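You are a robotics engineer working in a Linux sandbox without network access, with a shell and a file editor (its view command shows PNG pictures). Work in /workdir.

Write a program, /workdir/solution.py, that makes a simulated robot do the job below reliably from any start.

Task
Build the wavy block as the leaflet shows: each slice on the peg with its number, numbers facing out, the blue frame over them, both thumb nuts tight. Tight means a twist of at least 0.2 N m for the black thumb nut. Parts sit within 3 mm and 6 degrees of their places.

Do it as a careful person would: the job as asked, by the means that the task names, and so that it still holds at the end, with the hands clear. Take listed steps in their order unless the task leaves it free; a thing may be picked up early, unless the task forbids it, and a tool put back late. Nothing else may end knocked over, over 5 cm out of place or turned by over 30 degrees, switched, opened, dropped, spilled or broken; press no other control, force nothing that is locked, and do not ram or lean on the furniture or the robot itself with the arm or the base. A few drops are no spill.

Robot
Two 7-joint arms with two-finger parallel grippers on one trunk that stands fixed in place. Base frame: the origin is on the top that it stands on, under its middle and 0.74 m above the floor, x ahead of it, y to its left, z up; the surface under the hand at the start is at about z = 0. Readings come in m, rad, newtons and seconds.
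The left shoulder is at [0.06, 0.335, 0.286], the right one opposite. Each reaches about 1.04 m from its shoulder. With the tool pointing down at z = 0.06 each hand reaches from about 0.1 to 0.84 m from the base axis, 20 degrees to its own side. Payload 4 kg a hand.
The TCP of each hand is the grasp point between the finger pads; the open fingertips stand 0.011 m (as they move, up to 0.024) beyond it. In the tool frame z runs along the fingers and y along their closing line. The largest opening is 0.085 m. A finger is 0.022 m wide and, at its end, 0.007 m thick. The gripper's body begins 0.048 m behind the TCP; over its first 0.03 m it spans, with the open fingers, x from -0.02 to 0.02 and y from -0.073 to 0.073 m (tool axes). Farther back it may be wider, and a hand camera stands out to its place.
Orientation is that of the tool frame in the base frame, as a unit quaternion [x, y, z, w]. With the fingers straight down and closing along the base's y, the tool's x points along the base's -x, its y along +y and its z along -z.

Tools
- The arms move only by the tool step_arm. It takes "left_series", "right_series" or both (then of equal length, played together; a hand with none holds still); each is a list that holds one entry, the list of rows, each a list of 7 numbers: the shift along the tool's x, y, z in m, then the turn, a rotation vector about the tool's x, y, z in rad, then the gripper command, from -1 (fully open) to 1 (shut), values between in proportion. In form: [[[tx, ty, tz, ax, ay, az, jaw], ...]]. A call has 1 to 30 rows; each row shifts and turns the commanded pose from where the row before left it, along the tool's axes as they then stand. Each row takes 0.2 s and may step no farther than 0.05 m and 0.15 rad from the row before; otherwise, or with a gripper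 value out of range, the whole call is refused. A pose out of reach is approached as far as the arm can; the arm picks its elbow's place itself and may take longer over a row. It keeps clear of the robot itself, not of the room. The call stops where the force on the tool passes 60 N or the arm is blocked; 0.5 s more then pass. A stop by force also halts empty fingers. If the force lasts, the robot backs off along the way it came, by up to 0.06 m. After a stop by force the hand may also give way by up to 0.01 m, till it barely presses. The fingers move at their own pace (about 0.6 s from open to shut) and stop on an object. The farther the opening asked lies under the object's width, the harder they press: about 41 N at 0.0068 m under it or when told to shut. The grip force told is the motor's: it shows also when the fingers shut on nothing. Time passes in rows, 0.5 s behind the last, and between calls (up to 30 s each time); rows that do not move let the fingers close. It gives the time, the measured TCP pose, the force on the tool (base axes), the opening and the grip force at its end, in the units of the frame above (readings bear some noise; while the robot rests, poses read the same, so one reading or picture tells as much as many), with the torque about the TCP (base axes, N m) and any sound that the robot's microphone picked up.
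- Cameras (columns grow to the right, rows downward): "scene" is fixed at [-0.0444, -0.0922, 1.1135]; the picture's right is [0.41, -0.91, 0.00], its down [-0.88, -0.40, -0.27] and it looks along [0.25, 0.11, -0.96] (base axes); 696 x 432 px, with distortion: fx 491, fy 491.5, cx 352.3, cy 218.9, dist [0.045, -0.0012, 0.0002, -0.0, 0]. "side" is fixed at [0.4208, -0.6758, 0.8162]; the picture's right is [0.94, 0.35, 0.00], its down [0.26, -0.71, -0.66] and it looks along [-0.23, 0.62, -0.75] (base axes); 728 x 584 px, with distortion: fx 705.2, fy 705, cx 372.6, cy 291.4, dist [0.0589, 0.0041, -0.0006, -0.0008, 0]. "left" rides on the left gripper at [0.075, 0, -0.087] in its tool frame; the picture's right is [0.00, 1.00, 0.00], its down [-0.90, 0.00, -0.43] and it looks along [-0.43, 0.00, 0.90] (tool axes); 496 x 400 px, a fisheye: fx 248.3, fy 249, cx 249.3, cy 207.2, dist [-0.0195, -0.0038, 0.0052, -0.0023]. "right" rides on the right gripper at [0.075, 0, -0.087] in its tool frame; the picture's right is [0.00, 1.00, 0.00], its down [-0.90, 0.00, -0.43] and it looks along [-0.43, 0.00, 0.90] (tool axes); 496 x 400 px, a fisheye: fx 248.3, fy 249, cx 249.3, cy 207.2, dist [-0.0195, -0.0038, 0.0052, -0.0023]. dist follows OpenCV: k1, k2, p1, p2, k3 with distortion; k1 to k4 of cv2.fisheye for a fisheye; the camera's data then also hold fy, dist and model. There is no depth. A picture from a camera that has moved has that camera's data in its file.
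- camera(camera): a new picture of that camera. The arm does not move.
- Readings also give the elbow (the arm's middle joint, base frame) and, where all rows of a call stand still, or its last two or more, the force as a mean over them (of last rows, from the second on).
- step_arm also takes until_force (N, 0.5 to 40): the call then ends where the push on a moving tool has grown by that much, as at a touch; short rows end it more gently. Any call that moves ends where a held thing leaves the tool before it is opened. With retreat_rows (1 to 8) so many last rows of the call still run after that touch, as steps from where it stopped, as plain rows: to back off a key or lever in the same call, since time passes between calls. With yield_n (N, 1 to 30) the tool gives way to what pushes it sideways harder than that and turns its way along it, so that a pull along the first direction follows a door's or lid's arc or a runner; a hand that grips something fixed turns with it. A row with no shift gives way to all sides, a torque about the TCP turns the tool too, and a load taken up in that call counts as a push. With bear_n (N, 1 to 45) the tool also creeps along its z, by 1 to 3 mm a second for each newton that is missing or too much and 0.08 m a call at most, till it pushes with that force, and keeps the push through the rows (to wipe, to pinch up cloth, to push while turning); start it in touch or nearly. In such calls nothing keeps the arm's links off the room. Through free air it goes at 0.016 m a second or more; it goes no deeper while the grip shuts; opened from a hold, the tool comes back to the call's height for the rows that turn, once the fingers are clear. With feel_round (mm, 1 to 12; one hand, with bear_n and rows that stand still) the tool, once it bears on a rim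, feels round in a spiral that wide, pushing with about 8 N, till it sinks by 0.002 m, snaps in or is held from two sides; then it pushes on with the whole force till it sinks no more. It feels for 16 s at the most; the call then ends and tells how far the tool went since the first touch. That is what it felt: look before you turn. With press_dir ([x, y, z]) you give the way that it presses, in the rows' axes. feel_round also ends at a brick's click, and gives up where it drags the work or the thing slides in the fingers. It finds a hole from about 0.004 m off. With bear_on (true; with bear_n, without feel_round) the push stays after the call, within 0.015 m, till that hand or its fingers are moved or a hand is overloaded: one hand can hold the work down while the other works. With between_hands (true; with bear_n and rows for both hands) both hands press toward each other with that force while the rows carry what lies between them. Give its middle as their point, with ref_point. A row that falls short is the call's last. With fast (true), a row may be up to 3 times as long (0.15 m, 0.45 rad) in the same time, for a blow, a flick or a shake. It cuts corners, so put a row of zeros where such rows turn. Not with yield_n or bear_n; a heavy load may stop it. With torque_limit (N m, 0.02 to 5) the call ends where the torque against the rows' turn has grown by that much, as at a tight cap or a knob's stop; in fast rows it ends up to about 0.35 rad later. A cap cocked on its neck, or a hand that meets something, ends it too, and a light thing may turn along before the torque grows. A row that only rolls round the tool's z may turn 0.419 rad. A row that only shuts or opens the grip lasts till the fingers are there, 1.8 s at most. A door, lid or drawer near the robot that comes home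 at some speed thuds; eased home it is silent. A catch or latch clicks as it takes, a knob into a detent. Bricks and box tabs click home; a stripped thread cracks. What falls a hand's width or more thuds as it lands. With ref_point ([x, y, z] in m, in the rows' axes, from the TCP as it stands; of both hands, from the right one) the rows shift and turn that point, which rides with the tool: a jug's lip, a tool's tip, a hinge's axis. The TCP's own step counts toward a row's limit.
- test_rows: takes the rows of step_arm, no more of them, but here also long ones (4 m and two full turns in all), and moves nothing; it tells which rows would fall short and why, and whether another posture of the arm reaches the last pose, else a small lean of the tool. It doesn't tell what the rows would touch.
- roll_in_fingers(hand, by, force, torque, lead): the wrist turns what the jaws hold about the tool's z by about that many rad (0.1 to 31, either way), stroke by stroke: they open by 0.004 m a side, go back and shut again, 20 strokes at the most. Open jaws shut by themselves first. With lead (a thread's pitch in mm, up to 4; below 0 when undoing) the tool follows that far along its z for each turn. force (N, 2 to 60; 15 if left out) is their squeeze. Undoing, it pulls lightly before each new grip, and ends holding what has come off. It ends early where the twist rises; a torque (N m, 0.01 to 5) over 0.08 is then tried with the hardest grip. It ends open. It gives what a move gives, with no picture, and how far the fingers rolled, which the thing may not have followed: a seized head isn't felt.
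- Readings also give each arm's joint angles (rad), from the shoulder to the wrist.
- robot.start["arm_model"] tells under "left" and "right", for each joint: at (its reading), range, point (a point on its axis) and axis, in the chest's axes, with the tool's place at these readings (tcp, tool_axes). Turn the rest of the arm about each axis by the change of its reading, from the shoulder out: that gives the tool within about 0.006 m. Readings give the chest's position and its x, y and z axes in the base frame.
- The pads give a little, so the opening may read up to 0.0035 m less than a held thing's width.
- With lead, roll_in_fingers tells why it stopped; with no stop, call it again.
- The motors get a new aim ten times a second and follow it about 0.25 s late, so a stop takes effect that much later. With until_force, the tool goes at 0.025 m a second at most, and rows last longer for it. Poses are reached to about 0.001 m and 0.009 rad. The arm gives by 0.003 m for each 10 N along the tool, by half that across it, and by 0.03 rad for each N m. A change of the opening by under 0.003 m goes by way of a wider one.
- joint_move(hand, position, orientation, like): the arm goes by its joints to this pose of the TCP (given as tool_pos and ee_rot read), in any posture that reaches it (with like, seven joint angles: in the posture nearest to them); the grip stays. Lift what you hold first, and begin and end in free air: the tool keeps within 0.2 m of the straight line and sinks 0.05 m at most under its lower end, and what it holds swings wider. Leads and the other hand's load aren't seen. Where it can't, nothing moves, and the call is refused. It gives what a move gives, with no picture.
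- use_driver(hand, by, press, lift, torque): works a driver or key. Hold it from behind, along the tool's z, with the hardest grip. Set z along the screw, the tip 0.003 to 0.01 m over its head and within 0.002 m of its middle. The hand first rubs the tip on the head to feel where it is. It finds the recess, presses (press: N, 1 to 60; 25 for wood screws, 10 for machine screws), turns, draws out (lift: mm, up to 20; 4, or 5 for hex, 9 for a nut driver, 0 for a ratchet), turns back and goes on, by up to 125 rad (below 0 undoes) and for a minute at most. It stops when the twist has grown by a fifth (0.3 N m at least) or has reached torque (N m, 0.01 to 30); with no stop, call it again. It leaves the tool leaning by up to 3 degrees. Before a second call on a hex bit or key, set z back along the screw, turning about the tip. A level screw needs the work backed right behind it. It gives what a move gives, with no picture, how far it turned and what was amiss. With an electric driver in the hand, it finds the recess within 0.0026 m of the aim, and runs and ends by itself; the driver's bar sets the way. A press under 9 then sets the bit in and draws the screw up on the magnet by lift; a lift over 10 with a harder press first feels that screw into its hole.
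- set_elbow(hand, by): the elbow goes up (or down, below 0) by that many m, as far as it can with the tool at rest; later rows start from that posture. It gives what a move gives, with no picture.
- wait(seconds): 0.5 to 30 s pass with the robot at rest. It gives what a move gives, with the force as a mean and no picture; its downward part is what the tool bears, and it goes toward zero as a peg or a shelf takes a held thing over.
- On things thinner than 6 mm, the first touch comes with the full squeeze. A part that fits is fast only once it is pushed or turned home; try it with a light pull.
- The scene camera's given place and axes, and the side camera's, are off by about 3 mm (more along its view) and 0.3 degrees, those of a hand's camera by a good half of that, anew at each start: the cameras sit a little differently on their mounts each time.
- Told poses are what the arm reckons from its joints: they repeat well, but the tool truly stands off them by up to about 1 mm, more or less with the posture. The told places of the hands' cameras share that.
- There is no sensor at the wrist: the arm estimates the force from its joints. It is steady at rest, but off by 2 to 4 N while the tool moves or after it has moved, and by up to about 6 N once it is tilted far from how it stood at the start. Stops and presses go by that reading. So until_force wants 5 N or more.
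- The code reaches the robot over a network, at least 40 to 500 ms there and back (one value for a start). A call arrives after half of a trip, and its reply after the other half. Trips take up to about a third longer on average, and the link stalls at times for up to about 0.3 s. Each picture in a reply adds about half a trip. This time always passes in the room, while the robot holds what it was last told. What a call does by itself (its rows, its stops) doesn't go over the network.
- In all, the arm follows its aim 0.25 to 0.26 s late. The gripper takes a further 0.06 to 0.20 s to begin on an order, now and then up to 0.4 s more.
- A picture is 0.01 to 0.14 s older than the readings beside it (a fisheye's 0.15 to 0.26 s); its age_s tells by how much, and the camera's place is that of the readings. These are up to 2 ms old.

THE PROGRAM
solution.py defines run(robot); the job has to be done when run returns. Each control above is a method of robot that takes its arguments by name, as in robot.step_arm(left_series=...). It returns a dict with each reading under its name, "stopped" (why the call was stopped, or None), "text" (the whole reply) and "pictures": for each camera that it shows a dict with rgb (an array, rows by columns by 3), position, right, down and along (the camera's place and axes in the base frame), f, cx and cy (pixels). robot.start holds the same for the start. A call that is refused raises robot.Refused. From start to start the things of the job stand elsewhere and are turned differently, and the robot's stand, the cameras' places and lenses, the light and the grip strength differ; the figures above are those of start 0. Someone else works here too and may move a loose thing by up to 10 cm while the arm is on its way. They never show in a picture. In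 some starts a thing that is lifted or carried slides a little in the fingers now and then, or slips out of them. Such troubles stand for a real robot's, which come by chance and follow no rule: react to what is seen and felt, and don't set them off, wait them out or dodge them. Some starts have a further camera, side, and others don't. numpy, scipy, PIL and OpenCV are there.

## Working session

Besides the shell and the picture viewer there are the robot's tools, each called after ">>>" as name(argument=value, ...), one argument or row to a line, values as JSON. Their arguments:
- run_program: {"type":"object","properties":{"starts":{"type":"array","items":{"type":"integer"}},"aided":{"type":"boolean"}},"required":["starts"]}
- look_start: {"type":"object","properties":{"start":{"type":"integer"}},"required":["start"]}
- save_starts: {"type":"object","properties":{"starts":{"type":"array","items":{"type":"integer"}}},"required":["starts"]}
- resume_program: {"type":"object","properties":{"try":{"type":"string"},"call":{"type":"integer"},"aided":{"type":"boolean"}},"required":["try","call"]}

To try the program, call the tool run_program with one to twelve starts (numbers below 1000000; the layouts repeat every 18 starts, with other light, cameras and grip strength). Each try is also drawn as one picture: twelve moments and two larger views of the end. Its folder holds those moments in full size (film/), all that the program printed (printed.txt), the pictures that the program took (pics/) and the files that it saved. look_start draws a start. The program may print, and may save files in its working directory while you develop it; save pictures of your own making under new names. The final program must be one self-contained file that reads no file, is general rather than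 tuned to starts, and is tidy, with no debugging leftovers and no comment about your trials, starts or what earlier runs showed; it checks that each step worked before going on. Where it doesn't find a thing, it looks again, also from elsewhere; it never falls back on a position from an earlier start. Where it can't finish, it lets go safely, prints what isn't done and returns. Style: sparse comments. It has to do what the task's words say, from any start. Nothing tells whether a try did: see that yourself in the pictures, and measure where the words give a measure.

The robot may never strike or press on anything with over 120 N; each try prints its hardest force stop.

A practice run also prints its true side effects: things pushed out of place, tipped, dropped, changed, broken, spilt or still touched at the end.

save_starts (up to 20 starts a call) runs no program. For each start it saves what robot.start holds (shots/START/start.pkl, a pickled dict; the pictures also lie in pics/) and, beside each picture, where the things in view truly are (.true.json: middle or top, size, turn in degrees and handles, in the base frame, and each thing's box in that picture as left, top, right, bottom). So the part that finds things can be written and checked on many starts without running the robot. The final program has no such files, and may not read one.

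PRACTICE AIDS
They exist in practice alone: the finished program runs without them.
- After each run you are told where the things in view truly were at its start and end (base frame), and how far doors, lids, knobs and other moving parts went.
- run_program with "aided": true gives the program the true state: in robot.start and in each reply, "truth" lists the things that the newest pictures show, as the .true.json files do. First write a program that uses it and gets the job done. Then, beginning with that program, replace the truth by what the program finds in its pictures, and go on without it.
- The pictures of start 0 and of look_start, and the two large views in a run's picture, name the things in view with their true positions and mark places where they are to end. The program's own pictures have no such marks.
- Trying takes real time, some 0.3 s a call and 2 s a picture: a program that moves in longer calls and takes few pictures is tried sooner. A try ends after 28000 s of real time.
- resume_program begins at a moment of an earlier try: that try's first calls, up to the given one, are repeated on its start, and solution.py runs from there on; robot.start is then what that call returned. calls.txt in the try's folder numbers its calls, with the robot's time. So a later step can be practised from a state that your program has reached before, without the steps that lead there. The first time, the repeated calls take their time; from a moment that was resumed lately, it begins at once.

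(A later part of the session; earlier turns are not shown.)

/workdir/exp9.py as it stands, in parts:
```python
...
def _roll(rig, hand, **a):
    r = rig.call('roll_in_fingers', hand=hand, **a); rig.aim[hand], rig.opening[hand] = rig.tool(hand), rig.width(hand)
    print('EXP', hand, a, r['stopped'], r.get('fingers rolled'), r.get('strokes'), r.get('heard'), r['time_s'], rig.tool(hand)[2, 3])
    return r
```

>>> run_program(
  starts=[42,43,44,45,46,47,48,49,50,51,52,53],
)

```text
start 42: the program ran to its end; ended at 1023 s after 315 calls; force stops 0; side effects: none; picture: runs/025_start42/film.png
truly, at the start (base frame, m): block slice middle [0.291, -0.337, 0.026], turned 87.0 degrees; block slice middle [0.188, 0.129, 0.022], turned 104.0 degrees; block slice middle [0.193, -0.143, 0.029], turned 120.0 degrees; block slice middle [0.345, 0.264, 0.034], turned -83.0 degrees; block slice middle [0.232, -0.269, 0.035], turned -162.0 degrees; block slice middle [0.158, -0.356, 0.034], turned -115.0 degrees; block slice middle [0.485, 0.229, 0.029], turned -112.0 degrees; block slice middle [0.353, 0.186, 0.027], turned 69.0 degrees; blue clamp frame middle [0.43, -0.054, 0.007], turned -89.0 degrees; black thumb nut middle [0.135, 0.035, 0.008], turned -53.0 degrees; black thumb nut middle [0.36, -0.346, 0.008], turned -69.0 degrees; leaflet middle [0.599, -0.063, 0.133], turned -91.0 degrees; filament spool middle [0.605, -0.51, 0.033], turned 90.0 degrees
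truly, at the end (base frame, m): block slice middle [0.29, 0.025, 0.037], turned -90.0 degrees; block slice middle [0.29, 0.006, 0.034], turned -90.0 degrees; block slice middle [0.29, -0.012, 0.04], turned -90.0 degrees; block slice middle [0.29, -0.03, 0.046], turned -90.0 degrees; block slice middle [0.29, -0.049, 0.047], turned -90.0 degrees; block slice middle [0.29, -0.068, 0.046], turned -90.0 degrees; block slice middle [0.29, -0.087, 0.041], turned -90.0 degrees; block slice middle [0.29, -0.105, 0.039], turned -90.0 degrees; blue clamp frame middle [0.29, -0.04, 0.027], turned -90.0 degrees; black thumb nut middle [0.29, -0.154, 0.042], turned 54.0 degrees; black thumb nut middle [0.29, 0.074, 0.041], turned -56.0 degrees; leaflet middle [0.599, -0.063, 0.133], turned -91.0 degrees; filament spool middle [0.605, -0.51, 0.033], turned 90.0 degrees
the block is built

start 43: the program ran to its end; ended at 915 s after 329 calls; force stops 0; side effects: none; picture: runs/025_start43/film.png
truly, at the start (base frame, m): block slice middle [0.36, -0.051, 0.026], turned -6.0 degrees; block slice middle [0.148, 0.534, 0.022], turned -162.0 degrees; block slice middle [0.125, 0.0, 0.029], turned -140.0 degrees; block slice middle [0.307, 0.501, 0.034], turned -65.0 degrees; block slice middle [0.136, -0.199, 0.035], turned 95.0 degrees; block slice middle [0.388, -0.145, 0.034], turned -64.0 degrees; block slice middle [0.339, 0.574, 0.029], turned 76.0 degrees; block slice middle [0.447, 0.48, 0.027], turned -79.0 degrees; blue clamp frame middle [0.423, 0.16, 0.007], turned -88.0 degrees; black thumb nut middle [0.324, 0.422, 0.008], turned -48.0 degrees; black thumb nut middle [0.303, -0.22, 0.008], turned -91.0 degrees; leaflet middle [0.587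, 0.098, 0.133], turned -87.0 degrees; filament spool middle [0.605, -0.31, 0.033], turned 90.0 degrees; filament spool middle [0.605, 0.63, 0.033], turned 90.0 degrees
truly, at the end (base frame, m): block slice middle [0.29, 0.225, 0.038], turned -90.0 degrees; block slice middle [0.29, 0.206, 0.034], turned -90.0 degrees; block slice middle [0.29, 0.188, 0.041], turned -90.0 degrees; block slice middle [0.29, 0.169, 0.046], turned -90.0 degrees; block slice middle [0.29, 0.151, 0.047], turned -90.0 degrees; block slice middle [0.29, 0.132, 0.046], turned -90.0 degrees; block slice middle [0.29, 0.114, 0.041], turned -90.0 degrees; block slice middle [0.29, 0.095, 0.039], turned -90.0 degrees; blue clamp frame middle [0.291, 0.159, 0.027], turned -90.0 degrees; black thumb nut middle [0.29, 0.046, 0.041], turned 149.0 degrees; black thumb nut middle [0.29, 0.274, 0.042], turned -128.0 degrees; leaflet middle [0.587, 0.098, 0.133], turned -87.0 degrees; filament spool middle [0.605, 0.63, 0.033], turned 90.0 degrees
the block is built

start 44: the program ran to its end; ended at 1088 s after 392 calls; force stops 0; side effects: none; picture: runs/025_start44/film.png
truly, at the start (base frame, m): block slice middle [0.324, -0.216, 0.026], turned -45.0 degrees; block slice middle [-0.039, 0.239, 0.022], turned 27.0 degrees; block slice middle [0.071, -0.109, 0.029], turned -141.0 degrees; block slice middle [0.19, 0.399, 0.034], turned -87.0 degrees; block slice middle [0.056, -0.194, 0.035], turned 68.0 degrees; block slice middle [0.17, -0.183, 0.034], turned -72.0 degrees; block slice middle [0.264, 0.528, 0.029], turned -26.0 degrees; block slice middle [0.193, 0.309, 0.027], turned 77.0 degrees; blue clamp frame middle [0.323, 0.053, 0.007], turned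 -90.0 degrees; black thumb nut middle [0.105, 0.034, 0.008], turned -78.0 degrees; black thumb nut middle [0.281, -0.349, 0.008], turned 37.0 degrees; leaflet middle [0.49, -0.024, 0.133], turned -90.0 degrees; filament spool middle [0.505, -0.41, 0.033], turned 90.0 degrees
truly, at the end (base frame, m): block slice middle [0.19, 0.125, 0.037], turned -90.0 degrees; block slice middle [0.19, 0.106, 0.034], turned -90.0 degrees; block slice middle [0.19, 0.088, 0.04], turned -90.0 degrees; block slice middle [0.19, 0.07, 0.046], turned -90.0 degrees; block slice middle [0.19, 0.051, 0.047], turned -90.0 degrees; block slice middle [0.19, 0.032, 0.046], turned -90.0 degrees; block slice middle [0.19, 0.013, 0.041], turned -90.0 degrees; block slice middle [0.19, -0.005, 0.039], turned -90.0 degrees; blue clamp frame middle [0.189, 0.061, 0.027], turned -90.0 degrees; black thumb nut middle [0.19, 0.174, 0.041], turned 61.0 degrees; black thumb nut middle [0.19, -0.054, 0.042], turned -116.0 degrees; leaflet middle [0.49, -0.024, 0.133], turned -90.0 degrees
setback: the frame slipped out of the fingers
the block is built

start 45: the program ran to its end; ended at 987 s after 341 calls; force stops 0; side effects: none; picture: runs/025_start45/film.png
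truly, at the start (base frame, m): block slice middle [0.322, -0.174, 0.026], turned 85.0 degrees; block slice middle [0.144, 0.244, 0.022], turned 152.0 degrees; block slice middle [0.1, -0.097, 0.029], turned -30.0 degrees; block slice middle [0.46, 0.333, 0.034], turned -78.0 degrees; block slice middle [0.411, -0.198, 0.035], turned 90.0 degrees; block slice middle [0.162, -0.19, 0.034], turned -74.0 degrees; block slice middle [0.298, 0.384, 0.029], turned -161.0 degrees; block slice middle [0.329, 0.502, 0.027], turned -73.0 degrees; blue clamp frame middle [0.445, 0.031, 0.007], turned -95.0 degrees; black thumb nut middle [0.335, 0.284, 0.008], turned -84.0 degrees; black thumb nut middle [0.267, -0.317, 0.008], turned 78.0 degrees; leaflet middle [0.627, 0.102, 0.133], turned -88.0 degrees; filament spool middle [0.605, -0.41, 0.033], turned 90.0 degrees
truly, at the end (base frame, m): block slice middle [0.29, 0.125, 0.038], turned -91.0 degrees; block slice middle [0.29, 0.106, 0.034], turned -89.0 degrees; block slice middle [0.29, 0.088, 0.041], turned -90.0 degrees; block slice middle [0.29, 0.069, 0.046], turned -90.0 degrees; block slice middle [0.29, 0.051, 0.047], turned -90.0 degrees; block slice middle [0.29, 0.032, 0.046], turned -90.0 degrees; block slice middle [0.29, 0.014, 0.041], turned -90.0 degrees; block slice middle [0.29, -0.005, 0.039], turned -90.0 degrees; blue clamp frame middle [0.291, 0.059, 0.027], turned -90.0 degrees; black thumb nut middle [0.29, 0.174, 0.042], turned -118.0 degrees; black thumb nut middle [0.29, -0.054, 0.041], turned 33.0 degrees; leaflet middle [0.627, 0.102, 0.133], turned -88.0 degrees; filament spool middle [0.605, 0.53, 0.033], turned 90.0 degrees
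planning anew: the nut has moved
the block is built

start 46: the program ran to its end; ended at 950 s after 343 calls; force stops 0; side effects: none; picture: runs/025_start46/film.png
truly, at the start (base frame, m): block slice middle [0.315, -0.382, 0.026], turned 111.0 degrees; block slice middle [0.245, 0.198, 0.022], turned 150.0 degrees; block slice middle [0.406, -0.397, 0.029], turned 175.0 degrees; block slice middle [0.362, 0.254, 0.034], turned -69.0 degrees; block slice middle [0.24, -0.486, 0.035], turned 79.0 degrees; block slice middle [0.179, -0.312, 0.034], turned -70.0 degrees; block slice middle [0.076, -0.112, 0.029], turned -106.0 degrees; block slice middle [0.144, 0.202, 0.027], turned 173.0 degrees; blue clamp frame middle [0.375, -0.149, 0.007], turned -96.0 degrees; black thumb nut middle [0.422, 0.161, 0.008], turned -43.0 degrees; black thumb nut middle [0.244, -0.327, 0.008], turned 171.0 degrees; filament spool middle [0.555, -0.56, 0.033], turned 90.0 degrees; leaflet middle [0.552, -0.109, 0.133], turned -93.0 degrees
truly, at the end (base frame, m): block slice middle [0.24, -0.025, 0.038], turned -91.0 degrees; block slice middle [0.24, -0.044, 0.034], turned -91.0 degrees; block slice middle [0.24, -0.062, 0.04], turned -90.0 degrees; block slice middle [0.24, -0.081, 0.046], turned -90.0 degrees; block slice middle [0.24, -0.099, 0.047], turned -90.0 degrees; block slice middle [0.24, -0.118, 0.046], turned -90.0 degrees; block slice middle [0.24, -0.136, 0.041], turned -90.0 degrees; block slice middle [0.24, -0.155, 0.039], turned -90.0 degrees; blue clamp frame middle [0.241, -0.091, 0.027], turned -90.0 degrees; black thumb nut middle [0.24, -0.204, 0.041], turned 151.0 degrees; black thumb nut middle [0.24, 0.024, 0.042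], turned 35.0 degrees; leaflet middle [0.552, -0.109, 0.133], turned -93.0 degrees
the block is built

start 47: the program ran to its end; ended at 829 s after 290 calls; force stops 0; side effects: none; picture: runs/025_start47/film.png
truly, at the start (base frame, m): block slice middle [0.275, -0.31, 0.026], turned -52.0 degrees; block slice middle [0.151, -0.066, 0.022], turned 171.0 degrees; block slice middle [0.514, -0.296, 0.029], turned 121.0 degrees; block slice middle [0.344, 0.18, 0.034], turned -85.0 degrees; block slice middle [0.358, -0.263, 0.035], turned -56.0 degrees; block slice middle [0.188, -0.209, 0.034], turned -119.0 degrees; block slice middle [0.184, 0.17, 0.029], turned -103.0 degrees; block slice middle [0.395, 0.268, 0.027], turned -58.0 degrees; blue clamp frame middle [0.427, -0.041, 0.007], turned -91.0 degrees; black thumb nut middle [0.296, 0.326, 0.008], turned -82.0 degrees; black thumb nut middle [0.42, -0.327, 0.008], turned 29.0 degrees; leaflet middle [0.597, -0.024, 0.133], turned -93.0 degrees; filament spool middle [0.605, -0.51, 0.033], turned 90.0 degrees
truly, at the end (base frame, m): block slice middle [0.29, 0.025, 0.037], turned -90.0 degrees; block slice middle [0.29, 0.006, 0.034], turned -90.0 degrees; block slice middle [0.29, -0.012, 0.04], turned -90.0 degrees; block slice middle [0.29, -0.031, 0.046], turned -90.0 degrees; block slice middle [0.29, -0.049, 0.047], turned -90.0 degrees; block slice middle [0.29, -0.068, 0.046], turned -90.0 degrees; block slice middle [0.29, -0.086, 0.041], turned -90.0 degrees; block slice middle [0.29, -0.105, 0.039], turned -90.0 degrees; blue clamp frame middle [0.29, -0.04, 0.027], turned -90.0 degrees; black thumb nut middle [0.29, -0.154, 0.042], turned -169.0 degrees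; black thumb nut middle [0.29, 0.074, 0.041], turned 77.0 degrees; leaflet middle [0.597, -0.024, 0.133], turned -93.0 degrees
the block is built

start 48: the program ran to its end; ended at 1045 s after 357 calls; force stops 0; side effects: none; picture: runs/025_start48/film.png
truly, at the start (base frame, m): block slice middle [0.459, -0.458, 0.026], turned -174.0 degrees; block slice middle [0.096, 0.098, 0.022], turned 62.0 degrees; block slice middle [0.233, -0.343, 0.029], turned -95.0 degrees; block slice middle [0.401, 0.121, 0.034], turned -54.0 degrees; block slice middle [0.33, -0.497, 0.035], turned 86.0 degrees; block slice middle [0.135, -0.387, 0.034], turned -80.0 degrees; block slice middle [0.273, 0.088, 0.029], turned -180.0 degrees; block slice middle [0.484, 0.142, 0.027], turned 114.0 degrees; blue clamp frame middle [0.456, -0.105, 0.007], turned -90.0 degrees; black thumb nut middle [0.167, 0.177, 0.008], turned 47.0 degrees; black thumb nut middle [0.334, -0.443, 0.008], turned -53.0 degrees; leaflet middle [0.612, -0.173, 0.133], turned -91.0 degrees; filament spool middle [0.605, -0.61, 0.033], turned 90.0 degrees
truly, at the end (base frame, m): block slice middle [0.29, -0.075, 0.037], turned -90.0 degrees; block slice middle [0.29, -0.094, 0.034], turned -90.0 degrees; block slice middle [0.29, -0.112, 0.04], turned -90.0 degrees; block slice middle [0.29, -0.13, 0.046], turned -90.0 degrees; block slice middle [0.29, -0.149, 0.047], turned -90.0 degrees; block slice middle [0.29, -0.168, 0.046], turned -90.0 degrees; block slice middle [0.29, -0.187, 0.041], turned -90.0 degrees; block slice middle [0.29, -0.205, 0.039], turned -90.0 degrees; blue clamp frame middle [0.29, -0.139, 0.027], turned -90.0 degrees; black thumb nut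 middle [0.29, -0.254, 0.042], turned -23.0 degrees; black thumb nut middle [0.29, -0.026, 0.041], turned 64.0 degrees; leaflet middle [0.612, -0.173, 0.133], turned -91.0 degrees; filament spool middle [0.605, -0.61, 0.033], turned 90.0 degrees
planning anew: the nut has moved
the block is built

start 49: the program ran to its end; ended at 1015 s after 337 calls; force stops 0; side effects: none; picture: runs/025_start49/film.png
truly, at the start (base frame, m): block slice middle [0.104, -0.033, 0.026], turned 152.0 degrees; block slice middle [0.383, 0.329, 0.022], turned 102.0 degrees; block slice middle [0.133, 0.091, 0.029], turned -25.0 degrees; block slice middle [0.287, 0.329, 0.034], turned -86.0 degrees; block slice middle [0.368, -0.115, 0.035], turned 139.0 degrees; block slice middle [0.367, -0.205, 0.034], turned -71.0 degrees; block slice middle [0.313, 0.272, 0.029], turned 110.0 degrees; block slice middle [0.287, 0.468, 0.027], turned 6.0 degrees; blue clamp frame middle [0.429, 0.094, 0.007], turned 89.0 degrees; black thumb nut middle [0.425, 0.429, 0.008], turned -15.0 degrees; black thumb nut middle [0.287, -0.215, 0.008], turned -150.0 degrees; leaflet middle [0.628, 0.04, 0.133], turned -91.0 degrees; filament spool middle [0.605, -0.41, 0.033], turned 90.0 degrees
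truly, at the end (base frame, m): block slice middle [0.29, 0.125, 0.038], turned -90.0 degrees; block slice middle [0.29, 0.106, 0.034], turned -90.0 degrees; block slice middle [0.29, 0.088, 0.041], turned -90.0 degrees; block slice middle [0.29, 0.069, 0.046], turned -90.0 degrees; block slice middle [0.29, 0.051, 0.047], turned -90.0 degrees; block slice middle [0.29, 0.032, 0.046], turned -90.0 degrees; block slice middle [0.29, 0.014, 0.041], turned -90.0 degrees; block slice middle [0.29, -0.005, 0.039], turned -90.0 degrees; blue clamp frame middle [0.291, 0.06, 0.027], turned 90.0 degrees; black thumb nut middle [0.29, -0.054, 0.041], turned 130.0 degrees; black thumb nut middle [0.29, 0.174, 0.042], turned -164.0 degrees; leaflet middle [0.628, 0.04, 0.133], turned -91.0 degrees; filament spool middle [0.605, -0.41, 0.033], turned 90.0 degrees
setback: the nut's thread did not catch
the block is built

start 50: the program ran to its end; ended at 1068 s after 366 calls; force stops 0; side effects: none; picture: runs/025_start50/film.png
truly, at the start (base frame, m): block slice middle [0.283, -0.339, 0.026], turned -152.0 degrees; block slice middle [0.352, 0.339, 0.022], turned -55.0 degrees; block slice middle [0.226, -0.167, 0.029], turned -112.0 degrees; block slice middle [0.286, 0.237, 0.034], turned -44.0 degrees; block slice middle [0.477, -0.226, 0.035], turned -17.0 degrees; block slice middle [0.278, -0.225, 0.034], turned -109.0 degrees; block slice middle [0.041, 0.237, 0.029], turned 69.0 degrees; block slice middle [0.108, 0.122, 0.027], turned 156.0 degrees; blue clamp frame middle [0.376, 0.044, 0.007], turned -89.0 degrees; black thumb nut middle [0.428, 0.204, 0.008], turned 5.0 degrees; black thumb nut middle [0.377, -0.276, 0.008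], turned -47.0 degrees; leaflet middle [0.556, 0.093, 0.133], turned -90.0 degrees; filament spool middle [0.555, -0.46, 0.033], turned 90.0 degrees
truly, at the end (base frame, m): block slice middle [0.24, 0.075, 0.038], turned -90.0 degrees; block slice middle [0.24, 0.056, 0.034], turned -90.0 degrees; block slice middle [0.24, 0.038, 0.041], turned -90.0 degrees; block slice middle [0.24, 0.019, 0.046], turned -90.0 degrees; block slice middle [0.24, 0.001, 0.047], turned -90.0 degrees; block slice middle [0.24, -0.018, 0.046], turned -90.0 degrees; block slice middle [0.24, -0.036, 0.041], turned -90.0 degrees; block slice middle [0.24, -0.055, 0.039], turned -90.0 degrees; blue clamp frame middle [0.241, 0.01, 0.027], turned -90.0 degrees; black thumb nut middle [0.24, 0.124, 0.042], turned -97.0 degrees; black thumb nut middle [0.24, -0.104, 0.041], turned 150.0 degrees; filament spool middle [0.555, 0.48, 0.033], turned 90.0 degrees; leaflet middle [0.556, 0.093, 0.133], turned -90.0 degrees
setback: the slice did not stay on its place
planning anew: the nut has moved
the block is built

start 51: the program ran to its end; ended at 1136 s after 370 calls; force stops 0; side effects: none; picture: runs/025_start51/film.png
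truly, at the start (base frame, m): block slice middle [0.36, -0.27, 0.026], turned 140.0 degrees; block slice middle [0.404, 0.415, 0.022], turned 171.0 degrees; block slice middle [0.123, -0.005, 0.029], turned -105.0 degrees; block slice middle [0.262, 0.351, 0.034], turned -68.0 degrees; block slice middle [0.165, -0.2, 0.035], turned 14.0 degrees; block slice middle [0.403, -0.131, 0.034], turned -101.0 degrees; block slice middle [0.151, 0.173, 0.029], turned 43.0 degrees; block slice middle [0.169, 0.444, 0.027], turned -30.0 degrees; blue clamp frame middle [0.427, 0.193, 0.007], turned -95.0 degrees; black thumb nut middle [0.269, 0.423, 0.008], turned -65.0 degrees; black thumb nut middle [0.307, -0.106, 0.008], turned 128.0 degrees; leaflet middle [0.612, 0.237, 0.133], turned -92.0 degrees; filament spool middle [0.605, -0.31, 0.033], turned 90.0 degrees
truly, at the end (base frame, m): block slice middle [0.29, 0.226, 0.038], turned -90.0 degrees; block slice middle [0.29, 0.206, 0.034], turned -90.0 degrees; block slice middle [0.29, 0.188, 0.04], turned -90.0 degrees; block slice middle [0.29, 0.17, 0.046], turned -90.0 degrees; block slice middle [0.29, 0.151, 0.047], turned -90.0 degrees; block slice middle [0.29, 0.132, 0.046], turned -90.0 degrees; block slice middle [0.29, 0.114, 0.041], turned -90.0 degrees; block slice middle [0.29, 0.095, 0.039], turned -90.0 degrees; blue clamp frame middle [0.291, 0.16, 0.027], turned -90.0 degrees; black thumb nut middle [0.29, 0.046, 0.041], turned 128.0 degrees; black thumb nut middle [0.29, 0.274, 0.042], turned 77.0 degrees; leaflet middle [0.612, 0.237, 0.133], turned -92.0 degrees; filament spool middle [0.605, 0.63, 0.033], turned 90.0 degrees
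the block is built

start 52: the program ran to its end; ended at 961 s after 354 calls; force stops 0; side effects: none; picture: runs/025_start52/film.png
truly, at the start (base frame, m): block slice middle [0.157, -0.171, 0.026], turned -71.0 degrees; block slice middle [0.317, 0.34, 0.022], turned -177.0 degrees; block slice middle [0.286, -0.166, 0.029], turned -55.0 degrees; block slice middle [0.483, 0.305, 0.034], turned -90.0 degrees; block slice middle [0.47, -0.244, 0.035], turned 132.0 degrees; block slice middle [0.376, -0.266, 0.034], turned -94.0 degrees; block slice middle [0.157, 0.211, 0.029], turned 174.0 degrees; block slice middle [0.159, 0.021, 0.027], turned -119.0 degrees; blue clamp frame middle [0.432, 0.133, 0.007], turned -89.0 degrees; black thumb nut middle [0.225, 0.389, 0.008], turned -180.0 degrees; black thumb nut middle [0.141, -0.272, 0.008], turned 95.0 degrees; leaflet middle [0.614, 0.031, 0.133], turned -86.0 degrees; filament spool middle [0.605, -0.41, 0.033], turned 90.0 degrees
truly, at the end (base frame, m): block slice middle [0.29, 0.125, 0.038], turned -90.0 degrees; block slice middle [0.29, 0.106, 0.034], turned -90.0 degrees; block slice middle [0.29, 0.088, 0.04], turned -90.0 degrees; block slice middle [0.29, 0.07, 0.046], turned -90.0 degrees; block slice middle [0.29, 0.051, 0.047], turned -90.0 degrees; block slice middle [0.29, 0.032, 0.046], turned -90.0 degrees; block slice middle [0.29, 0.014, 0.041], turned -90.0 degrees; block slice middle [0.29, -0.005, 0.039], turned -90.0 degrees; blue clamp frame middle [0.291, 0.059, 0.027], turned -90.0 degrees; black thumb nut middle [0.29, -0.054, 0.041], turned 6.0 degrees; black thumb nut middle [0.29, 0.174, 0.042], turned 179.0 degrees; leaflet middle [0.614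, 0.031, 0.133], turned -86.0 degrees
planning anew: the nut has moved
setback: joint_move was refused: it found no way there; nothing moved
the block is built

start 53: the program ran to its end; ended at 958 s after 311 calls; force stops 0; side effects: none; picture: runs/025_start53/film.png
truly, at the start (base frame, m): block slice middle [0.152, -0.168, 0.026], turned 32.0 degrees; block slice middle [0.159, 0.323, 0.022], turned -50.0 degrees; block slice middle [0.326, -0.328, 0.029], turned -138.0 degrees; block slice middle [0.429, 0.301, 0.034], turned -84.0 degrees; block slice middle [0.289, -0.468, 0.035], turned -83.0 degrees; block slice middle [0.237, -0.28, 0.034], turned -91.0 degrees; block slice middle [0.123, 0.167, 0.029], turned 125.0 degrees; block slice middle [0.273, 0.176, 0.027], turned 98.0 degrees; blue clamp frame middle [0.436, -0.045, 0.007], turned -83.0 degrees; black thumb nut middle [0.243, 0.286, 0.008], turned -36.0 degrees; black thumb nut middle [0.407, -0.217, 0.008], turned -169.0 degrees; leaflet middle [0.614, -0.104, 0.133], turned -89.0 degrees; filament spool middle [0.605, -0.51, 0.033], turned 90.0 degrees
truly, at the end (base frame, m): block slice middle [0.29, 0.025, 0.037], turned -90.0 degrees; block slice middle [0.29, 0.007, 0.034], turned -90.0 degrees; block slice middle [0.29, -0.012, 0.04], turned -89.0 degrees; block slice middle [0.29, -0.031, 0.046], turned -90.0 degrees; block slice middle [0.29, -0.049, 0.047], turned -90.0 degrees; block slice middle [0.29, -0.068, 0.046], turned -89.0 degrees; block slice middle [0.29, -0.086, 0.041], turned -89.0 degrees; block slice middle [0.29, -0.105, 0.039], turned -90.0 degrees; blue clamp frame middle [0.29, -0.039, 0.027], turned -90.0 degrees; black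 thumb nut middle [0.29, 0.074, 0.041], turned -48.0 degrees; black thumb nut middle [0.29, -0.154, 0.042], turned -54.0 degrees; leaflet middle [0.614, -0.104, 0.133], turned -89.0 degrees
the block is built
```

```bash
cd /workdir; for s in $(seq 42 53); do echo == $s; grep -h "roll_in_fingers\|NUT HEIGHT" runs/025_start$s/log.txt | sed -e "s/roll_in_fingers //; s/F=\[[^]]*\] //; s/the twist at the wrist rose to the torque asked for/REACHED/; s/it turns too hard, or the strokes slip, at about/SLIP/; s/'//g; s/fingers rolled/r/; s/w=[0-9.]* q7=[-0-9.]*//" | grep -v "lead: 1.0} p=\[[^]]*\]   {" | cut -c1-170; done
```

```text
== 42
   #276 728.3 right {torque: 0.3, by: 31, force: 20, lead: 1.0} p=[0.2895, 0.0744, 0.0639]  REACHED {r: 7.4, strokes: 5}
NUT HEIGHT 1.0
   #279 743.8 right {torque: 0.4, by: 4, force: 60} p=[0.2891, 0.0747, 0.0609]  REACHED {r: 0.017, strokes: 2}
   #307 964.4 left {torque: 0.3, by: 31, force: 20, lead: 1.0} p=[0.2894, -0.1538, 0.0634]  REACHED {r: 1.99, strokes: 3}
NUT HEIGHT 1.0
   #310 992.0 left {torque: 0.4, by: 4, force: 60} p=[0.2895, -0.1547, 0.0604]   {r: 3.997, strokes: 3}
   #312 1018.5 left {torque: 0.3, by: 4, force: 60} p=[0.2888, -0.1531, 0.0615]  REACHED {r: 0.262, strokes: 2}
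== 43
   #292 648.3 left {torque: 0.3, by: 31, force: 20, lead: 1.0} p=[0.2903, 0.0462, 0.0631]  REACHED {r: 6.964, strokes: 5}
NUT HEIGHT 0.5
   #295 662.9 left {torque: 0.4, by: 4, force: 60} p=[0.29, 0.045, 0.0607]  REACHED {r: 0.035, strokes: 2}
   #323 880.1 right {torque: 0.3, by: 31, force: 20, lead: 1.0} p=[0.2896, 0.274, 0.0637]  REACHED {r: 1.798, strokes: 4}
NUT HEIGHT 2.0
   #326 911.5 right {torque: 0.4, by: 4, force: 60} p=[0.29, 0.2744, 0.0609]  REACHED {r: 2.81, strokes: 4}
== 44
   #341 784.1 right {torque: 0.3, by: 31, force: 20, lead: 1.0} p=[0.19, 0.174, 0.063]  REACHED {r: 10.996, strokes: 6}
NUT HEIGHT 0.5
   #344 833.5 right {torque: 0.4, by: 4, force: 60} p=[0.1896, 0.1735, 0.0606]  REACHED {r: 2.112, strokes: 6}
   #386 1067.7 right {torque: 0.3, by: 31, force: 20, lead: 1.0} p=[0.1901, -0.0538, 0.0638]  REACHED {r: 2.513, strokes: 4}
NUT HEIGHT 2.0
   #389 1084.4 right {torque: 0.4, by: 4, force: 60} p=[0.19, -0.054, 0.0607]  REACHED {r: 0.611, strokes: 2}
== 45
   #302 661.1 left {torque: 0.3, by: 31, force: 20, lead: 1.0} p=[0.2894, -0.0536, 0.0632]  REACHED {r: 7.4, strokes: 5}
NUT HEIGHT 0.5
   #305 695.8 left {torque: 0.4, by: 4, force: 60} p=[0.2892, -0.0542, 0.0614]   {r: 3.997, strokes: 4}
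   #307 732.5 left {torque: 0.3, by: 4, force: 60} p=[0.2896, -0.0537, 0.0604]  REACHED {r: 1.169, strokes: 4}
   #335 950.3 right {torque: 0.3, by: 31, force: 20, lead: 1.0} p=[0.289, 0.1735, 0.0642]  REACHED {r: 3.735, strokes: 4}
NUT HEIGHT 1.5
   #338 984.1 right {torque: 0.4, by: 4, force: 60} p=[0.2897, 0.1737, 0.0609]  REACHED {r: 3.316, strokes: 4}
== 46
   #305 679.8 left {torque: 0.3, by: 31, force: 20, lead: 1.0} p=[0.2412, -0.2036, 0.0638]  REACHED {r: 7.854, strokes: 5}
NUT HEIGHT 0.5
   #308 694.0 left {torque: 0.4, by: 4, force: 60} p=[0.2408, -0.204, 0.061]  REACHED {r: 0.035, strokes: 2}
   #335 907.5 left {torque: 0.3, by: 31, force: 20, lead: 1.0} p=[0.2409, 0.0243, 0.0635]  REACHED {r: 2.112, strokes: 4}
NUT HEIGHT 1.5
   #338 933.6 left {torque: 0.4, by: 4, force: 60} p=[0.2413, 0.0243, 0.0604]   {r: 3.997, strokes: 3}
   #340 947.1 left {torque: 0.3, by: 4, force: 60} p=[0.2396, 0.0236, 0.0603]  REACHED {r: 0.0, strokes: 2}
== 47
   #254 579.9 right {torque: 0.3, by: 31, force: 20, lead: 1.0} p=[0.2901, 0.0742, 0.0619]  REACHED {r: 7.4, strokes: 5}
NUT HEIGHT 0.5
   #257 595.2 right {torque: 0.4, by: 4, force: 60} p=[0.2906, 0.074, 0.0603]  REACHED {r: 0.297, strokes: 2}
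   #284 807.9 right {torque: 0.3, by: 31, force: 20, lead: 1.0} p=[0.2899, -0.154, 0.0625]  REACHED {r: 2.321, strokes: 4}
NUT HEIGHT 1.5
   #287 825.4 right {torque: 0.4, by: 4, force: 60} p=[0.2903, -0.154, 0.0605]  REACHED {r: 0.716, strokes: 2}
== 48
NUT HEIGHT 0.0
   #298 760.0 right {torque: 0.4, by: 4, force: 60} p=[0.2903, -0.0257, 0.0623]   {r: 3.997, strokes: 3}
   #300 774.7 right {torque: 0.3, by: 4, force: 60} p=[0.2906, -0.026, 0.0606]  REACHED {r: 0.384, strokes: 2}
   #349 1003.1 left {torque: 0.3, by: 31, force: 20, lead: 1.0} p=[0.2904, -0.2543, 0.0637]  SLIP 0.18 N m {r: 12.689, strokes: 7}
NUT HEIGHT 2.0
   #352 1027.7 left {torque: 0.4, by: 4, force: 60} p=[0.2906, -0.2537, 0.0599]   {r: 3.997, strokes: 3}
   #354 1041.6 left {torque: 0.3, by: 4, force: 60} p=[0.2889, -0.2544, 0.0608]  REACHED {r: 0.035, strokes: 2}
== 49
NUT HEIGHT 0.5
   #300 713.3 left {torque: 0.4, by: 4, force: 60} p=[0.2911, -0.0541, 0.0615]   {r: 3.997, strokes: 3}
   #302 744.1 left {torque: 0.3, by: 4, force: 60} p=[0.2906, -0.0549, 0.0608]  REACHED {r: 2.409, strokes: 4}
   #327 930.1 left {torque: 0.3, by: 31, force: 20, lead: 1.0} p=[0.2915, 0.1736, 0.0624]  REACHED {r: 14.032, strokes: 7}
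NUT HEIGHT 1.0
   #330 954.5 left {torque: 0.4, by: 4, force: 60} p=[0.2924, 0.173, 0.0614]   {r: 3.997, strokes: 2}
   #332 987.4 left {torque: 0.3, by: 4, force: 60} p=[0.2894, 0.1754, 0.0622]   {r: 3.997, strokes: 3}
   #334 1011.9 left {torque: 0.3, by: 4, force: 60} p=[0.2912, 0.174, 0.0602]  REACHED {r: 0.035, strokes: 2}
== 50
   #321 770.3 left {torque: 0.3, by: 31, force: 20, lead: 1.0} p=[0.2406, -0.1039, 0.0631]  REACHED {r: 7.418, strokes: 5}
NUT HEIGHT 0.5
   #324 785.4 left {torque: 0.4, by: 4, force: 60} p=[0.2404, -0.104, 0.061]  REACHED {r: 0.017, strokes: 2}
   #359 1032.1 right {torque: 0.3, by: 31, force: 20, lead: 1.0} p=[0.2404, 0.1245, 0.0644]  REACHED {r: 1.99, strokes: 5}
NUT HEIGHT 1.5
   #362 1063.5 right {torque: 0.4, by: 4, force: 60} p=[0.2406, 0.1245, 0.0601]  REACHED {r: 2.967, strokes: 4}
== 51
   #331 826.6 left {torque: 0.3, by: 31, force: 20, lead: 1.0} p=[0.2904, 0.0458, 0.063]  REACHED {r: 6.964, strokes: 5}
NUT HEIGHT 0.0
   #334 842.0 left {torque: 0.4, by: 4, force: 60} p=[0.2902, 0.0468, 0.0611]  REACHED {r: 0.035, strokes: 2}
   #362 1081.9 right {torque: 0.3, by: 31, force: 20, lead: 1.0} p=[0.2901, 0.2744, 0.0631]  REACHED {r: 2.147, strokes: 5}
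NUT HEIGHT 1.5
   #365 1117.2 right {torque: 0.4, by: 4, force: 60} p=[0.2901, 0.2744, 0.0609]   {r: 3.997, strokes: 4}
   #367 1131.5 right {torque: 0.3, by: 4, force: 60} p=[0.2913, 0.2747, 0.0606]  REACHED {r: 0.017, strokes: 2}
== 52
   #294 666.0 left {torque: 0.3, by: 31, force: 20, lead: 1.0} p=[0.2908, -0.0536, 0.0618]  REACHED {r: 7.4, strokes: 5}
NUT HEIGHT 0.5
   #297 680.3 left {torque: 0.4, by: 4, force: 60} p=[0.2909, -0.0533, 0.0604]  REACHED {r: 0.017, strokes: 2}
   #344 925.4 left {torque: 0.3, by: 31, force: 20, lead: 1.0} p=[0.2904, 0.1741, 0.0637]  REACHED {r: 1.937, strokes: 4}
NUT HEIGHT 1.0
   #347 957.9 left {torque: 0.4, by: 4, force: 60} p=[0.2904, 0.1745, 0.0607]  REACHED {r: 3.334, strokes: 4}
== 53
   #274 688.5 right {torque: 0.3, by: 31, force: 20, lead: 1.0} p=[0.2886, 0.0741, 0.0634]  REACHED {r: 7.418, strokes: 5}
NUT HEIGHT 1.0
   #277 715.5 right {torque: 0.4, by: 4, force: 60} p=[0.2904, 0.0736, 0.0613]   {r: 3.997, strokes: 3}
   #279 730.6 right {torque: 0.3, by: 4, force: 60} p=[0.2891, 0.0743, 0.06]  REACHED {r: 0.367, strokes: 2}
   #305 918.6 left {torque: 0.3, by: 31, force: 20, lead: 1.0} p=[0.29, -0.1541, 0.0623]  SLIP 0.20 N m {r: 13.404, strokes: 7}
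NUT HEIGHT 1.5
   #308 953.7 left {torque: 0.4, by: 4, force: 60} p=[0.2904, -0.1537, 0.0604]  REACHED {r: 3.648, strokes: 4}
```

```bash
cd /workdir; for s in 45 48 50 52; do echo == $s; grep -B16 -A10 "the nut has moved" runs/025_start$s/log.txt | cut -c1-190; done; grep -c "nut has moved" runs/018_start*/log.txt
```

```text
== 45
   picture p096 left (#263) cpu=40
     plate [-0.0 0.4 -0.4 | 0.0 -0.0 0.0] support 0.94
SEATED frame(0.290,0.059,90) support 0.84
PLAN nut(0.335,0.283,-0) right [0.0252 0.5236 0.     0.     0.     0.     0.    ] final=True goal=[ 0.2897 -0.0546] q=[ 1.149   1.0467  0.      0.7459  0.003   1.3465 -0.6261] -> [ 0.8717  0
   #264 412.5 joint_move left  p=[0.4376, 0.5876, 0.3468] F=[0.9, 0.0, -0.2] w=0.0851 q7=0.667  
   #265 413.5 step_arm right  p=[0.4381, -0.5879, 0.347] F=[0.9, 1.1, 1.1] w=0.0448 q7=0.588  
   #266 416.5 joint_move right  p=[0.606, -0.1845, 0.2622] F=[2.4, 0.8, 1.6] w=0.0448 q7=-0.009  
   #267 419.4 joint_move right  p=[0.3413, 0.2536, 0.1491] F=[2.1, 1.0, 1.2] w=0.0448 q7=-0.613  
   #268 420.5 joint_move right  p=[0.3344, 0.2833, 0.1175] F=[1.8, 1.0, 2.0] w=0.0448 q7=-0.637  
   picture p097 right (#269) cpu=40
     hole [0.2 0.2 0. ] contrast 1.44
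     follow nut(0.334,0.285,-0) moved [-0.5 2.5 0.0 | 0.0 -0.0 -0.0] there=True support 0.68
   #270 422.3 step_arm right  p=[0.3339, 0.2856, 0.0454] F=[1.1, 1.0, 1.1] w=0.0448 q7=-0.641  
   picture p098 right (#271) cpu=41
     hole [-1.8 -1.2  0. ] contrast 0.62
     follow nut(0.334,0.285,-0) moved [0.0 0.0 0.0 | 0.0 0.0 0.0] there=False support 0.10
planning anew: the nut has moved
   #272 426.5 step_arm right {'until_force': 15} p=[0.3339, 0.2854, 0.1306] F=[1.0, 1.1, -0.1] w=0.0448 q7=-0.637  
   picture p099 right (#273) cpu=41
     see: new ['nut(0.289,0.259,-0)'] gone [] missing []
PLAN nut(0.266,-0.318,0) left [0.0252 3.6652 0.     0.     0.     0.     0.    ] final=True goal=[ 0.2891 -0.0535] q=[ 1.2604  1.0776  0.      0.6778 -0.0003  1.3862  1.3577] -> [ 1.0291  0.
   #274 431.3 joint_move right  p=[0.5256, -0.3401, 0.3345] F=[1.8, 0.6, 0.3] w=0.0448 q7=-0.634  
   #275 434.9 joint_move right  p=[0.1292, -0.5062, 0.3689] F=[2.9, 1.3, 1.4] w=0.0448 q7=-0.649  
   #276 436.1 step_arm left  p=[0.4379, 0.5872, 0.3465] F=[0.9, -0.3, 0.3] w=0.0451 q7=0.665  
   #277 439.3 joint_move left  p=[0.6033, 0.1376, 0.2702] F=[0.3, 1.5, 1.0] w=0.0451 q7=0.995  
   #278 442.5 joint_move left  p=[0.2547, -0.3089, 0.1587] F=[0.3, 1.0, 1.4] w=0.0451 q7=1.323  
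   #279 443.4 joint_move left  p=[0.266, -0.3174, 0.118] F=[-0.2, 0.6, 0.5] w=0.0451 q7=1.346  
== 48
   #297 726.5 step_arm right {'until_force': 10} p=[0.2911, -0.0246, 0.0604] F=[-0.3, 0.6, 1.5] w=0.0388 q7=-3.063  
   #298 760.0 roll_in_fingers right {'torque': 0.4, 'by': 4, 'force': 60} p=[0.2903, -0.0257, 0.0623] F=[0.7, -0.4, 0.9] w=0.0388 q7=-1.328  {'fingers rolled': 3.997, 'strokes': 3}
   #299 760.9 step_arm right {'until_force': 10} p=[0.2912, -0.0253, 0.0602] F=[0.2, 0.7, 1.4] w=0.0388 q7=-1.323  
   #300 774.7 roll_in_fingers right {'torque': 0.3, 'by': 4, 'force': 60} p=[0.2906, -0.026, 0.0606] F=[1.2, 0.7, 1.6] w=0.0388 q7=-1.686 the twist at the wrist rose to the torque asked for 
   #301 776.2 step_arm right  p=[0.2904, -0.0259, 0.1505] F=[-0.2, 0.5, -0.7] w=0.0388 q7=-1.857  
PLAN nut(0.167,0.177,0) right [0.0252 2.0944 0.     3.1416 0.     0.     0.    ] final=False goal=[0.29   0.1077] q=[ 1.3612  0.6809  0.      1.523   0.0006  0.9382 -2.4088] -> [ 1.0846  0.6
   #302 784.0 joint_move left  p=[0.2174, 0.436, 0.3693] F=[0.4, -0.2, 0.5] w=0.0851 q7=0.429  
   #303 785.3 step_arm right  p=[0.2905, -0.0259, 0.1509] F=[-0.2, 0.5, 1.0] w=0.0416 q7=-1.859  
   #304 788.0 joint_move right  p=[0.1666, 0.1776, 0.1165] F=[-0.9, 0.6, 1.6] w=0.0416 q7=-2.402  
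   picture p109 right (#305) cpu=58
     hole [-0. -0.  0.] contrast 0.93
     follow nut(0.169,0.178,0) moved [1.9 0.6 0.1 | -0.0 -0.0 0.0] there=True support 0.64
   #306 790.2 step_arm right  p=[0.169, 0.1777, 0.0453] F=[-0.7, 0.1, 1.5] w=0.0416 q7=-2.388  
   picture p110 right (#307) cpu=59
     hole [-1.8  2.   0. ] contrast 0.03
     follow nut(0.169,0.178,0) moved [0.0 0.0 0.0 | 0.0 0.0 0.0] there=False support 0.03
planning anew: the nut has moved
   #308 794.6 step_arm right {'until_force': 15} p=[0.1686, 0.1783, 0.1302] F=[0.8, 1.4, 0.2] w=0.0416 q7=-2.388  
   picture p111 right (#309) cpu=59
     see: new ['nut(0.263,0.189,-0)'] gone [] missing []
PLAN nut(0.263,0.189,-0) right [0.0252 2.0944 0.     3.1416 0.     0.     0.    ] final=False goal=[0.32   0.1677] q=[ 1.1962  0.7581  0.      1.3633 -0.0001  1.0206 -2.2433] -> [ 1.0873  0.
   #310 800.5 joint_move right  p=[0.2622, 0.189, 0.117] F=[0.3, 0.5, 1.2] w=0.0416 q7=-2.22  
   picture p112 right (#311) cpu=63
     hole [-0. -0.  0.] contrast 0.95
     follow nut(0.262,0.189,-0) moved [-0.4 0.2 0.1 | -0.0 -0.0 -0.0] there=True support 0.67
   #312 802.6 step_arm right  p=[0.2627, 0.1895, 0.0459] F=[0.9, -0.1, 1.9] w=0.0416 q7=-2.232  
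   picture p113 right (#313) cpu=64
== 50
   picture p109 left (#322) cpu=60
     plate [-0.4 -0.1 -0.2 | 0.0 -0.0 0.0] support 0.55
NUT HEIGHT 0.5
   #323 771.9 step_arm left {'until_force': 10} p=[0.2408, -0.1044, 0.061] F=[0.4, -1.0, 1.4] w=0.0381 q7=0.545  
   #324 785.4 roll_in_fingers left {'torque': 0.4, 'by': 4, 'force': 60} p=[0.2404, -0.104, 0.061] F=[1.3, -1.9, 0.2] w=0.0384 q7=0.78 the twist at the wrist rose to the torque asked for {'f
   #325 786.8 step_arm left  p=[0.2405, -0.1036, 0.1513] F=[1.7, 0.3, -2.2] w=0.0384 q7=0.864  
PLAN nut(0.429,0.204,-0) left [0.0252 3.6652 0.     0.     0.     0.     0.    ] final=True goal=[0.2406 0.1236] q=[0.3269 0.4515 0.     1.9744 0.0009 0.7152 2.2904] -> [ 0.848   0.1707  0. 
   #326 788.5 step_arm left  p=[0.2405, -0.1039, 0.1508] F=[2.1, 0.4, -1.0] w=0.0453 q7=0.864  
   #327 793.5 joint_move left  p=[0.4289, 0.2035, 0.1174] F=[1.6, -2.1, 0.2] w=0.0453 q7=2.286  
   picture p110 left (#328) cpu=61
     hole [ 0.2 -0.   0. ] contrast 1.06
     follow nut(0.429,0.204,-0) moved [-0.1 0.1 0.1 | 0.0 -0.0 0.0] there=True support 0.69
   #329 795.8 step_arm left  p=[0.4289, 0.2042, 0.0453] F=[-0.1, -3.9, 2.2] w=0.0453 q7=2.271  
   picture p111 left (#330) cpu=61
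     hole [-1.8  2.   0. ] contrast 0.01
     follow nut(0.429,0.204,-0) moved [0.0 0.0 0.0 | 0.0 0.0 0.0] there=False support 0.00
planning anew: the nut has moved
   #331 800.7 step_arm left {'until_force': 15} p=[0.4293, 0.2039, 0.13] F=[0.2, -0.2, 0.3] w=0.0453 q7=2.286  
   picture p112 left (#332) cpu=61
     see: new ['nut(0.392,0.167,-0)'] gone [] missing []
PLAN nut(0.392,0.167,-0) right [0.0252 5.7596 0.     0.     0.     0.     0.    ] final=True goal=[0.2406 0.1236] q=[ 0.9794  0.8463  0.      1.1767  0.0001  1.1186 -1.503 ] -> [1.1896 0.576
   #333 805.1 joint_move left  p=[0.4973, 0.4646, 0.3467] F=[1.5, -2.8, 1.3] w=0.0453 q7=2.286  
   #334 806.5 step_arm right  p=[0.1217, -0.3096, 0.4075] F=[1.8, 0.5, 0.1] w=0.0453 q7=-2.529  
   #335 810.1 joint_move right  p=[0.3572, -0.1198, 0.3654] F=[2.0, 0.9, 0.7] w=0.0453 q7=-2.028  
   #336 813.6 joint_move right  p=[0.3924, 0.1671, 0.1175] F=[1.3, 1.4, 0.7] w=0.0453 q7=-1.497  
   picture p113 right (#337) cpu=62
     hole [ 0.2 -0.   0. ] contrast 1.38
== 52
   #257 422.2 step_arm right  p=[0.3786, 0.2994, 0.0359] F=[0.2, 0.5, -1.1] w=0.0261 q7=-2.564  
   #258 423.6 step_arm right {'until_force': 6} p=[0.3797, 0.3003, 0.0283] F=[-0.4, -1.3, 4.4] w=0.0261 q7=-2.559  
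   #259 425.0 step_arm right  p=[0.3797, 0.3001, 0.0281] F=[0.3, -0.1, -1.2] w=0.0389 q7=-2.557  
   #260 426.5 step_arm right  p=[0.3786, 0.2996, 0.1141] F=[-0.7, -0.4, -0.3] w=0.0389 q7=-2.613  
PLAN nut(0.380,0.304,-45) left [0.0252 0.     0.     0.     0.     0.     0.    ] final=True goal=[ 0.2906 -0.0549] q=[0.0773 0.3355 0.     2.1873 0.     0.6188 0.7081] -> [ 1.0289  0.501   
   #261 430.2 joint_move right  p=[0.3923, -0.2258, 0.3241] F=[0.1, -1.2, -0.9] w=0.0389 q7=-2.608  
   #262 431.3 step_arm left  p=[-0.1148, 0.6312, 0.3235] F=[1.0, 0.4, 0.7] w=0.0452 q7=0.681  
   #263 434.7 joint_move left  p=[0.247, 0.6287, 0.2123] F=[0.9, -0.4, 0.7] w=0.0452 q7=0.689  
   #264 438.1 joint_move left  p=[0.3799, 0.3038, 0.1175] F=[0.7, 0.8, -0.1] w=0.0452 q7=0.682  
   picture p094 left (#265) cpu=47
     hole [-0. -0.  0.] contrast 0.91
     follow nut(0.381,0.307,-45) moved [-1.2 2.9 0.0 | -0.0 -0.0 0.0] there=True support 0.64
   #266 440.4 step_arm left  p=[0.3813, 0.3076, 0.0447] F=[2.0, 1.3, 0.2] w=0.0452 q7=0.679  
   picture p095 left (#267) cpu=48
     hole [ 1.6 -1.8  0. ] contrast 0.04
     follow nut(0.381,0.307,-45) moved [0.0 0.0 0.0 | 0.0 0.0 0.0] there=False support 0.07
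planning anew: the nut has moved
   #268 444.6 step_arm left {'until_force': 15} p=[0.3809, 0.3075, 0.1311] F=[0.6, 0.0, -0.2] w=0.0452 q7=0.712  
   picture p096 left (#269) cpu=48
     see: new ['nut(0.463,0.277,-0)'] gone [] missing []
PLAN nut(0.463,0.277,-0) left [0.0252 5.236  0.     0.     0.     0.     0.    ] final=True goal=[ 0.2903 -0.0535] q=[ 0.1292  0.4799  0.      1.9207 -0.0001  0.741   0.918 ] -> [ 1.0276  0.
   #270 447.2 joint_move left  p=[0.4635, 0.2766, 0.118] F=[-0.1, 1.7, 0.5] w=0.0452 q7=0.904  
   picture p097 left (#271) cpu=49
     hole [-0.  -0.2  0. ] contrast 0.80
     follow nut(0.463,0.277,0) moved [-0.4 0.5 -0.0 | -0.0 -0.0 -0.0] there=True support 0.64
   #272 449.3 step_arm left  p=[0.4625, 0.2768, 0.0451] F=[0.1, -0.5, 0.7] w=0.0452 q7=0.895  
   picture p098 left (#273) cpu=50
runs/018_start30/log.txt:0
runs/018_start31/log.txt:0
runs/018_start32/log.txt:1
runs/018_start33/log.txt:0
runs/018_start34/log.txt:1
runs/018_start35/log.txt:0
runs/018_start36/log.txt:0
runs/018_start37/log.txt:1
runs/018_start38/log.txt:0
runs/018_start39/log.txt:0
runs/018_start40/log.txt:1
runs/018_start41/log.txt:0
```

```bash
cd /workdir && ls && cat build.sh && wc -l src/*.py && ls runs | tail -30
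```

```text
ba1.pkl
ba1.py
ba2.pkl
ba2.py
build.sh
cases.py
dev.py
drops.py
e1.py
e2.py
e3.py
e4.py
e5.py
e6.py
e7.py
ed.py
exp1.py
exp10.py
exp11.py
exp11c.py
exp2.py
exp3.py
exp3m.py
exp4.py
exp5.py
exp6.py
exp7.py
exp8.py
exp9.py
exp_lib.py
exp_resume.py
ident.pkl
lib0.py
located.pkl
mont.py
o1.txt
o2.txt
old
pics
runs
shots
solution.py
src
src_bak1
src_bak2
src_bak3
src_bak4
src_bak5
src_bak6
st1.py
start0
t1.py
t10.py
t11.py
t12.py
t13.py
t13.txt
t14.py
t15.py
t16.py
t17.py
t18.py
t19.py
t2.py
t20.py
t21.py
t22.py
t23.py
t24.py
t25.py
t26.py
t27.py
t28.py
t29.py
t3.py
t30.py
t31.py
t32.py
t33.py
t34.py
t35.py
t36.py
t37.py
t38.py
t39.py
t4.py
t40.py
t41.py
t42.py
t43.py
t44.py
t45.py
t46.py
t47.py
t48.py
t5.py
t6.py
t7.py
t8.py
t9.py
v
#!/bin/bash
# build.sh [final] | build.sh dev | build.sh exp file
cd /workdir
python3 - "$@" <<'PY'
import sys,glob
a=sys.argv[1:]
fs=sorted(glob.glob('src/[a-y]_*.py'))
if a[0] in('dev','exp'): fs+=['src/z_debug.py']
if a[0]=='exp': fs+=a[1:]
open('solution.py','w').write('\n\n'.join(open(f).read().rstrip('\n')+'\n' for f in fs))
PY
python3 -c "exec(open('solution.py').read())" && wc -l solution.py
   152 src/a_core.py
   133 src/b_arm.py
   170 src/c_shapes.py
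   205 src/d_fit.py
   116 src/e_find.py
   230 src/f_scene.py
   114 src/f_tumbled.py
   292 src/g_rig.py
   218 src/h_plan.py
   466 src/i_job.py
    91 src/z_debug.py
  2187 total
018_start30
018_start31
018_start32
018_start33
018_start34
018_start35
018_start36
018_start37
018_start38
018_start39
018_start40
018_start41
019_start38
020_start31
021_start31
022_start41
023_start41
024_start30
025_start42
025_start43
025_start44
025_start45
025_start46
025_start47
025_start48
025_start49
025_start50
025_start51
025_start52
025_start53
```

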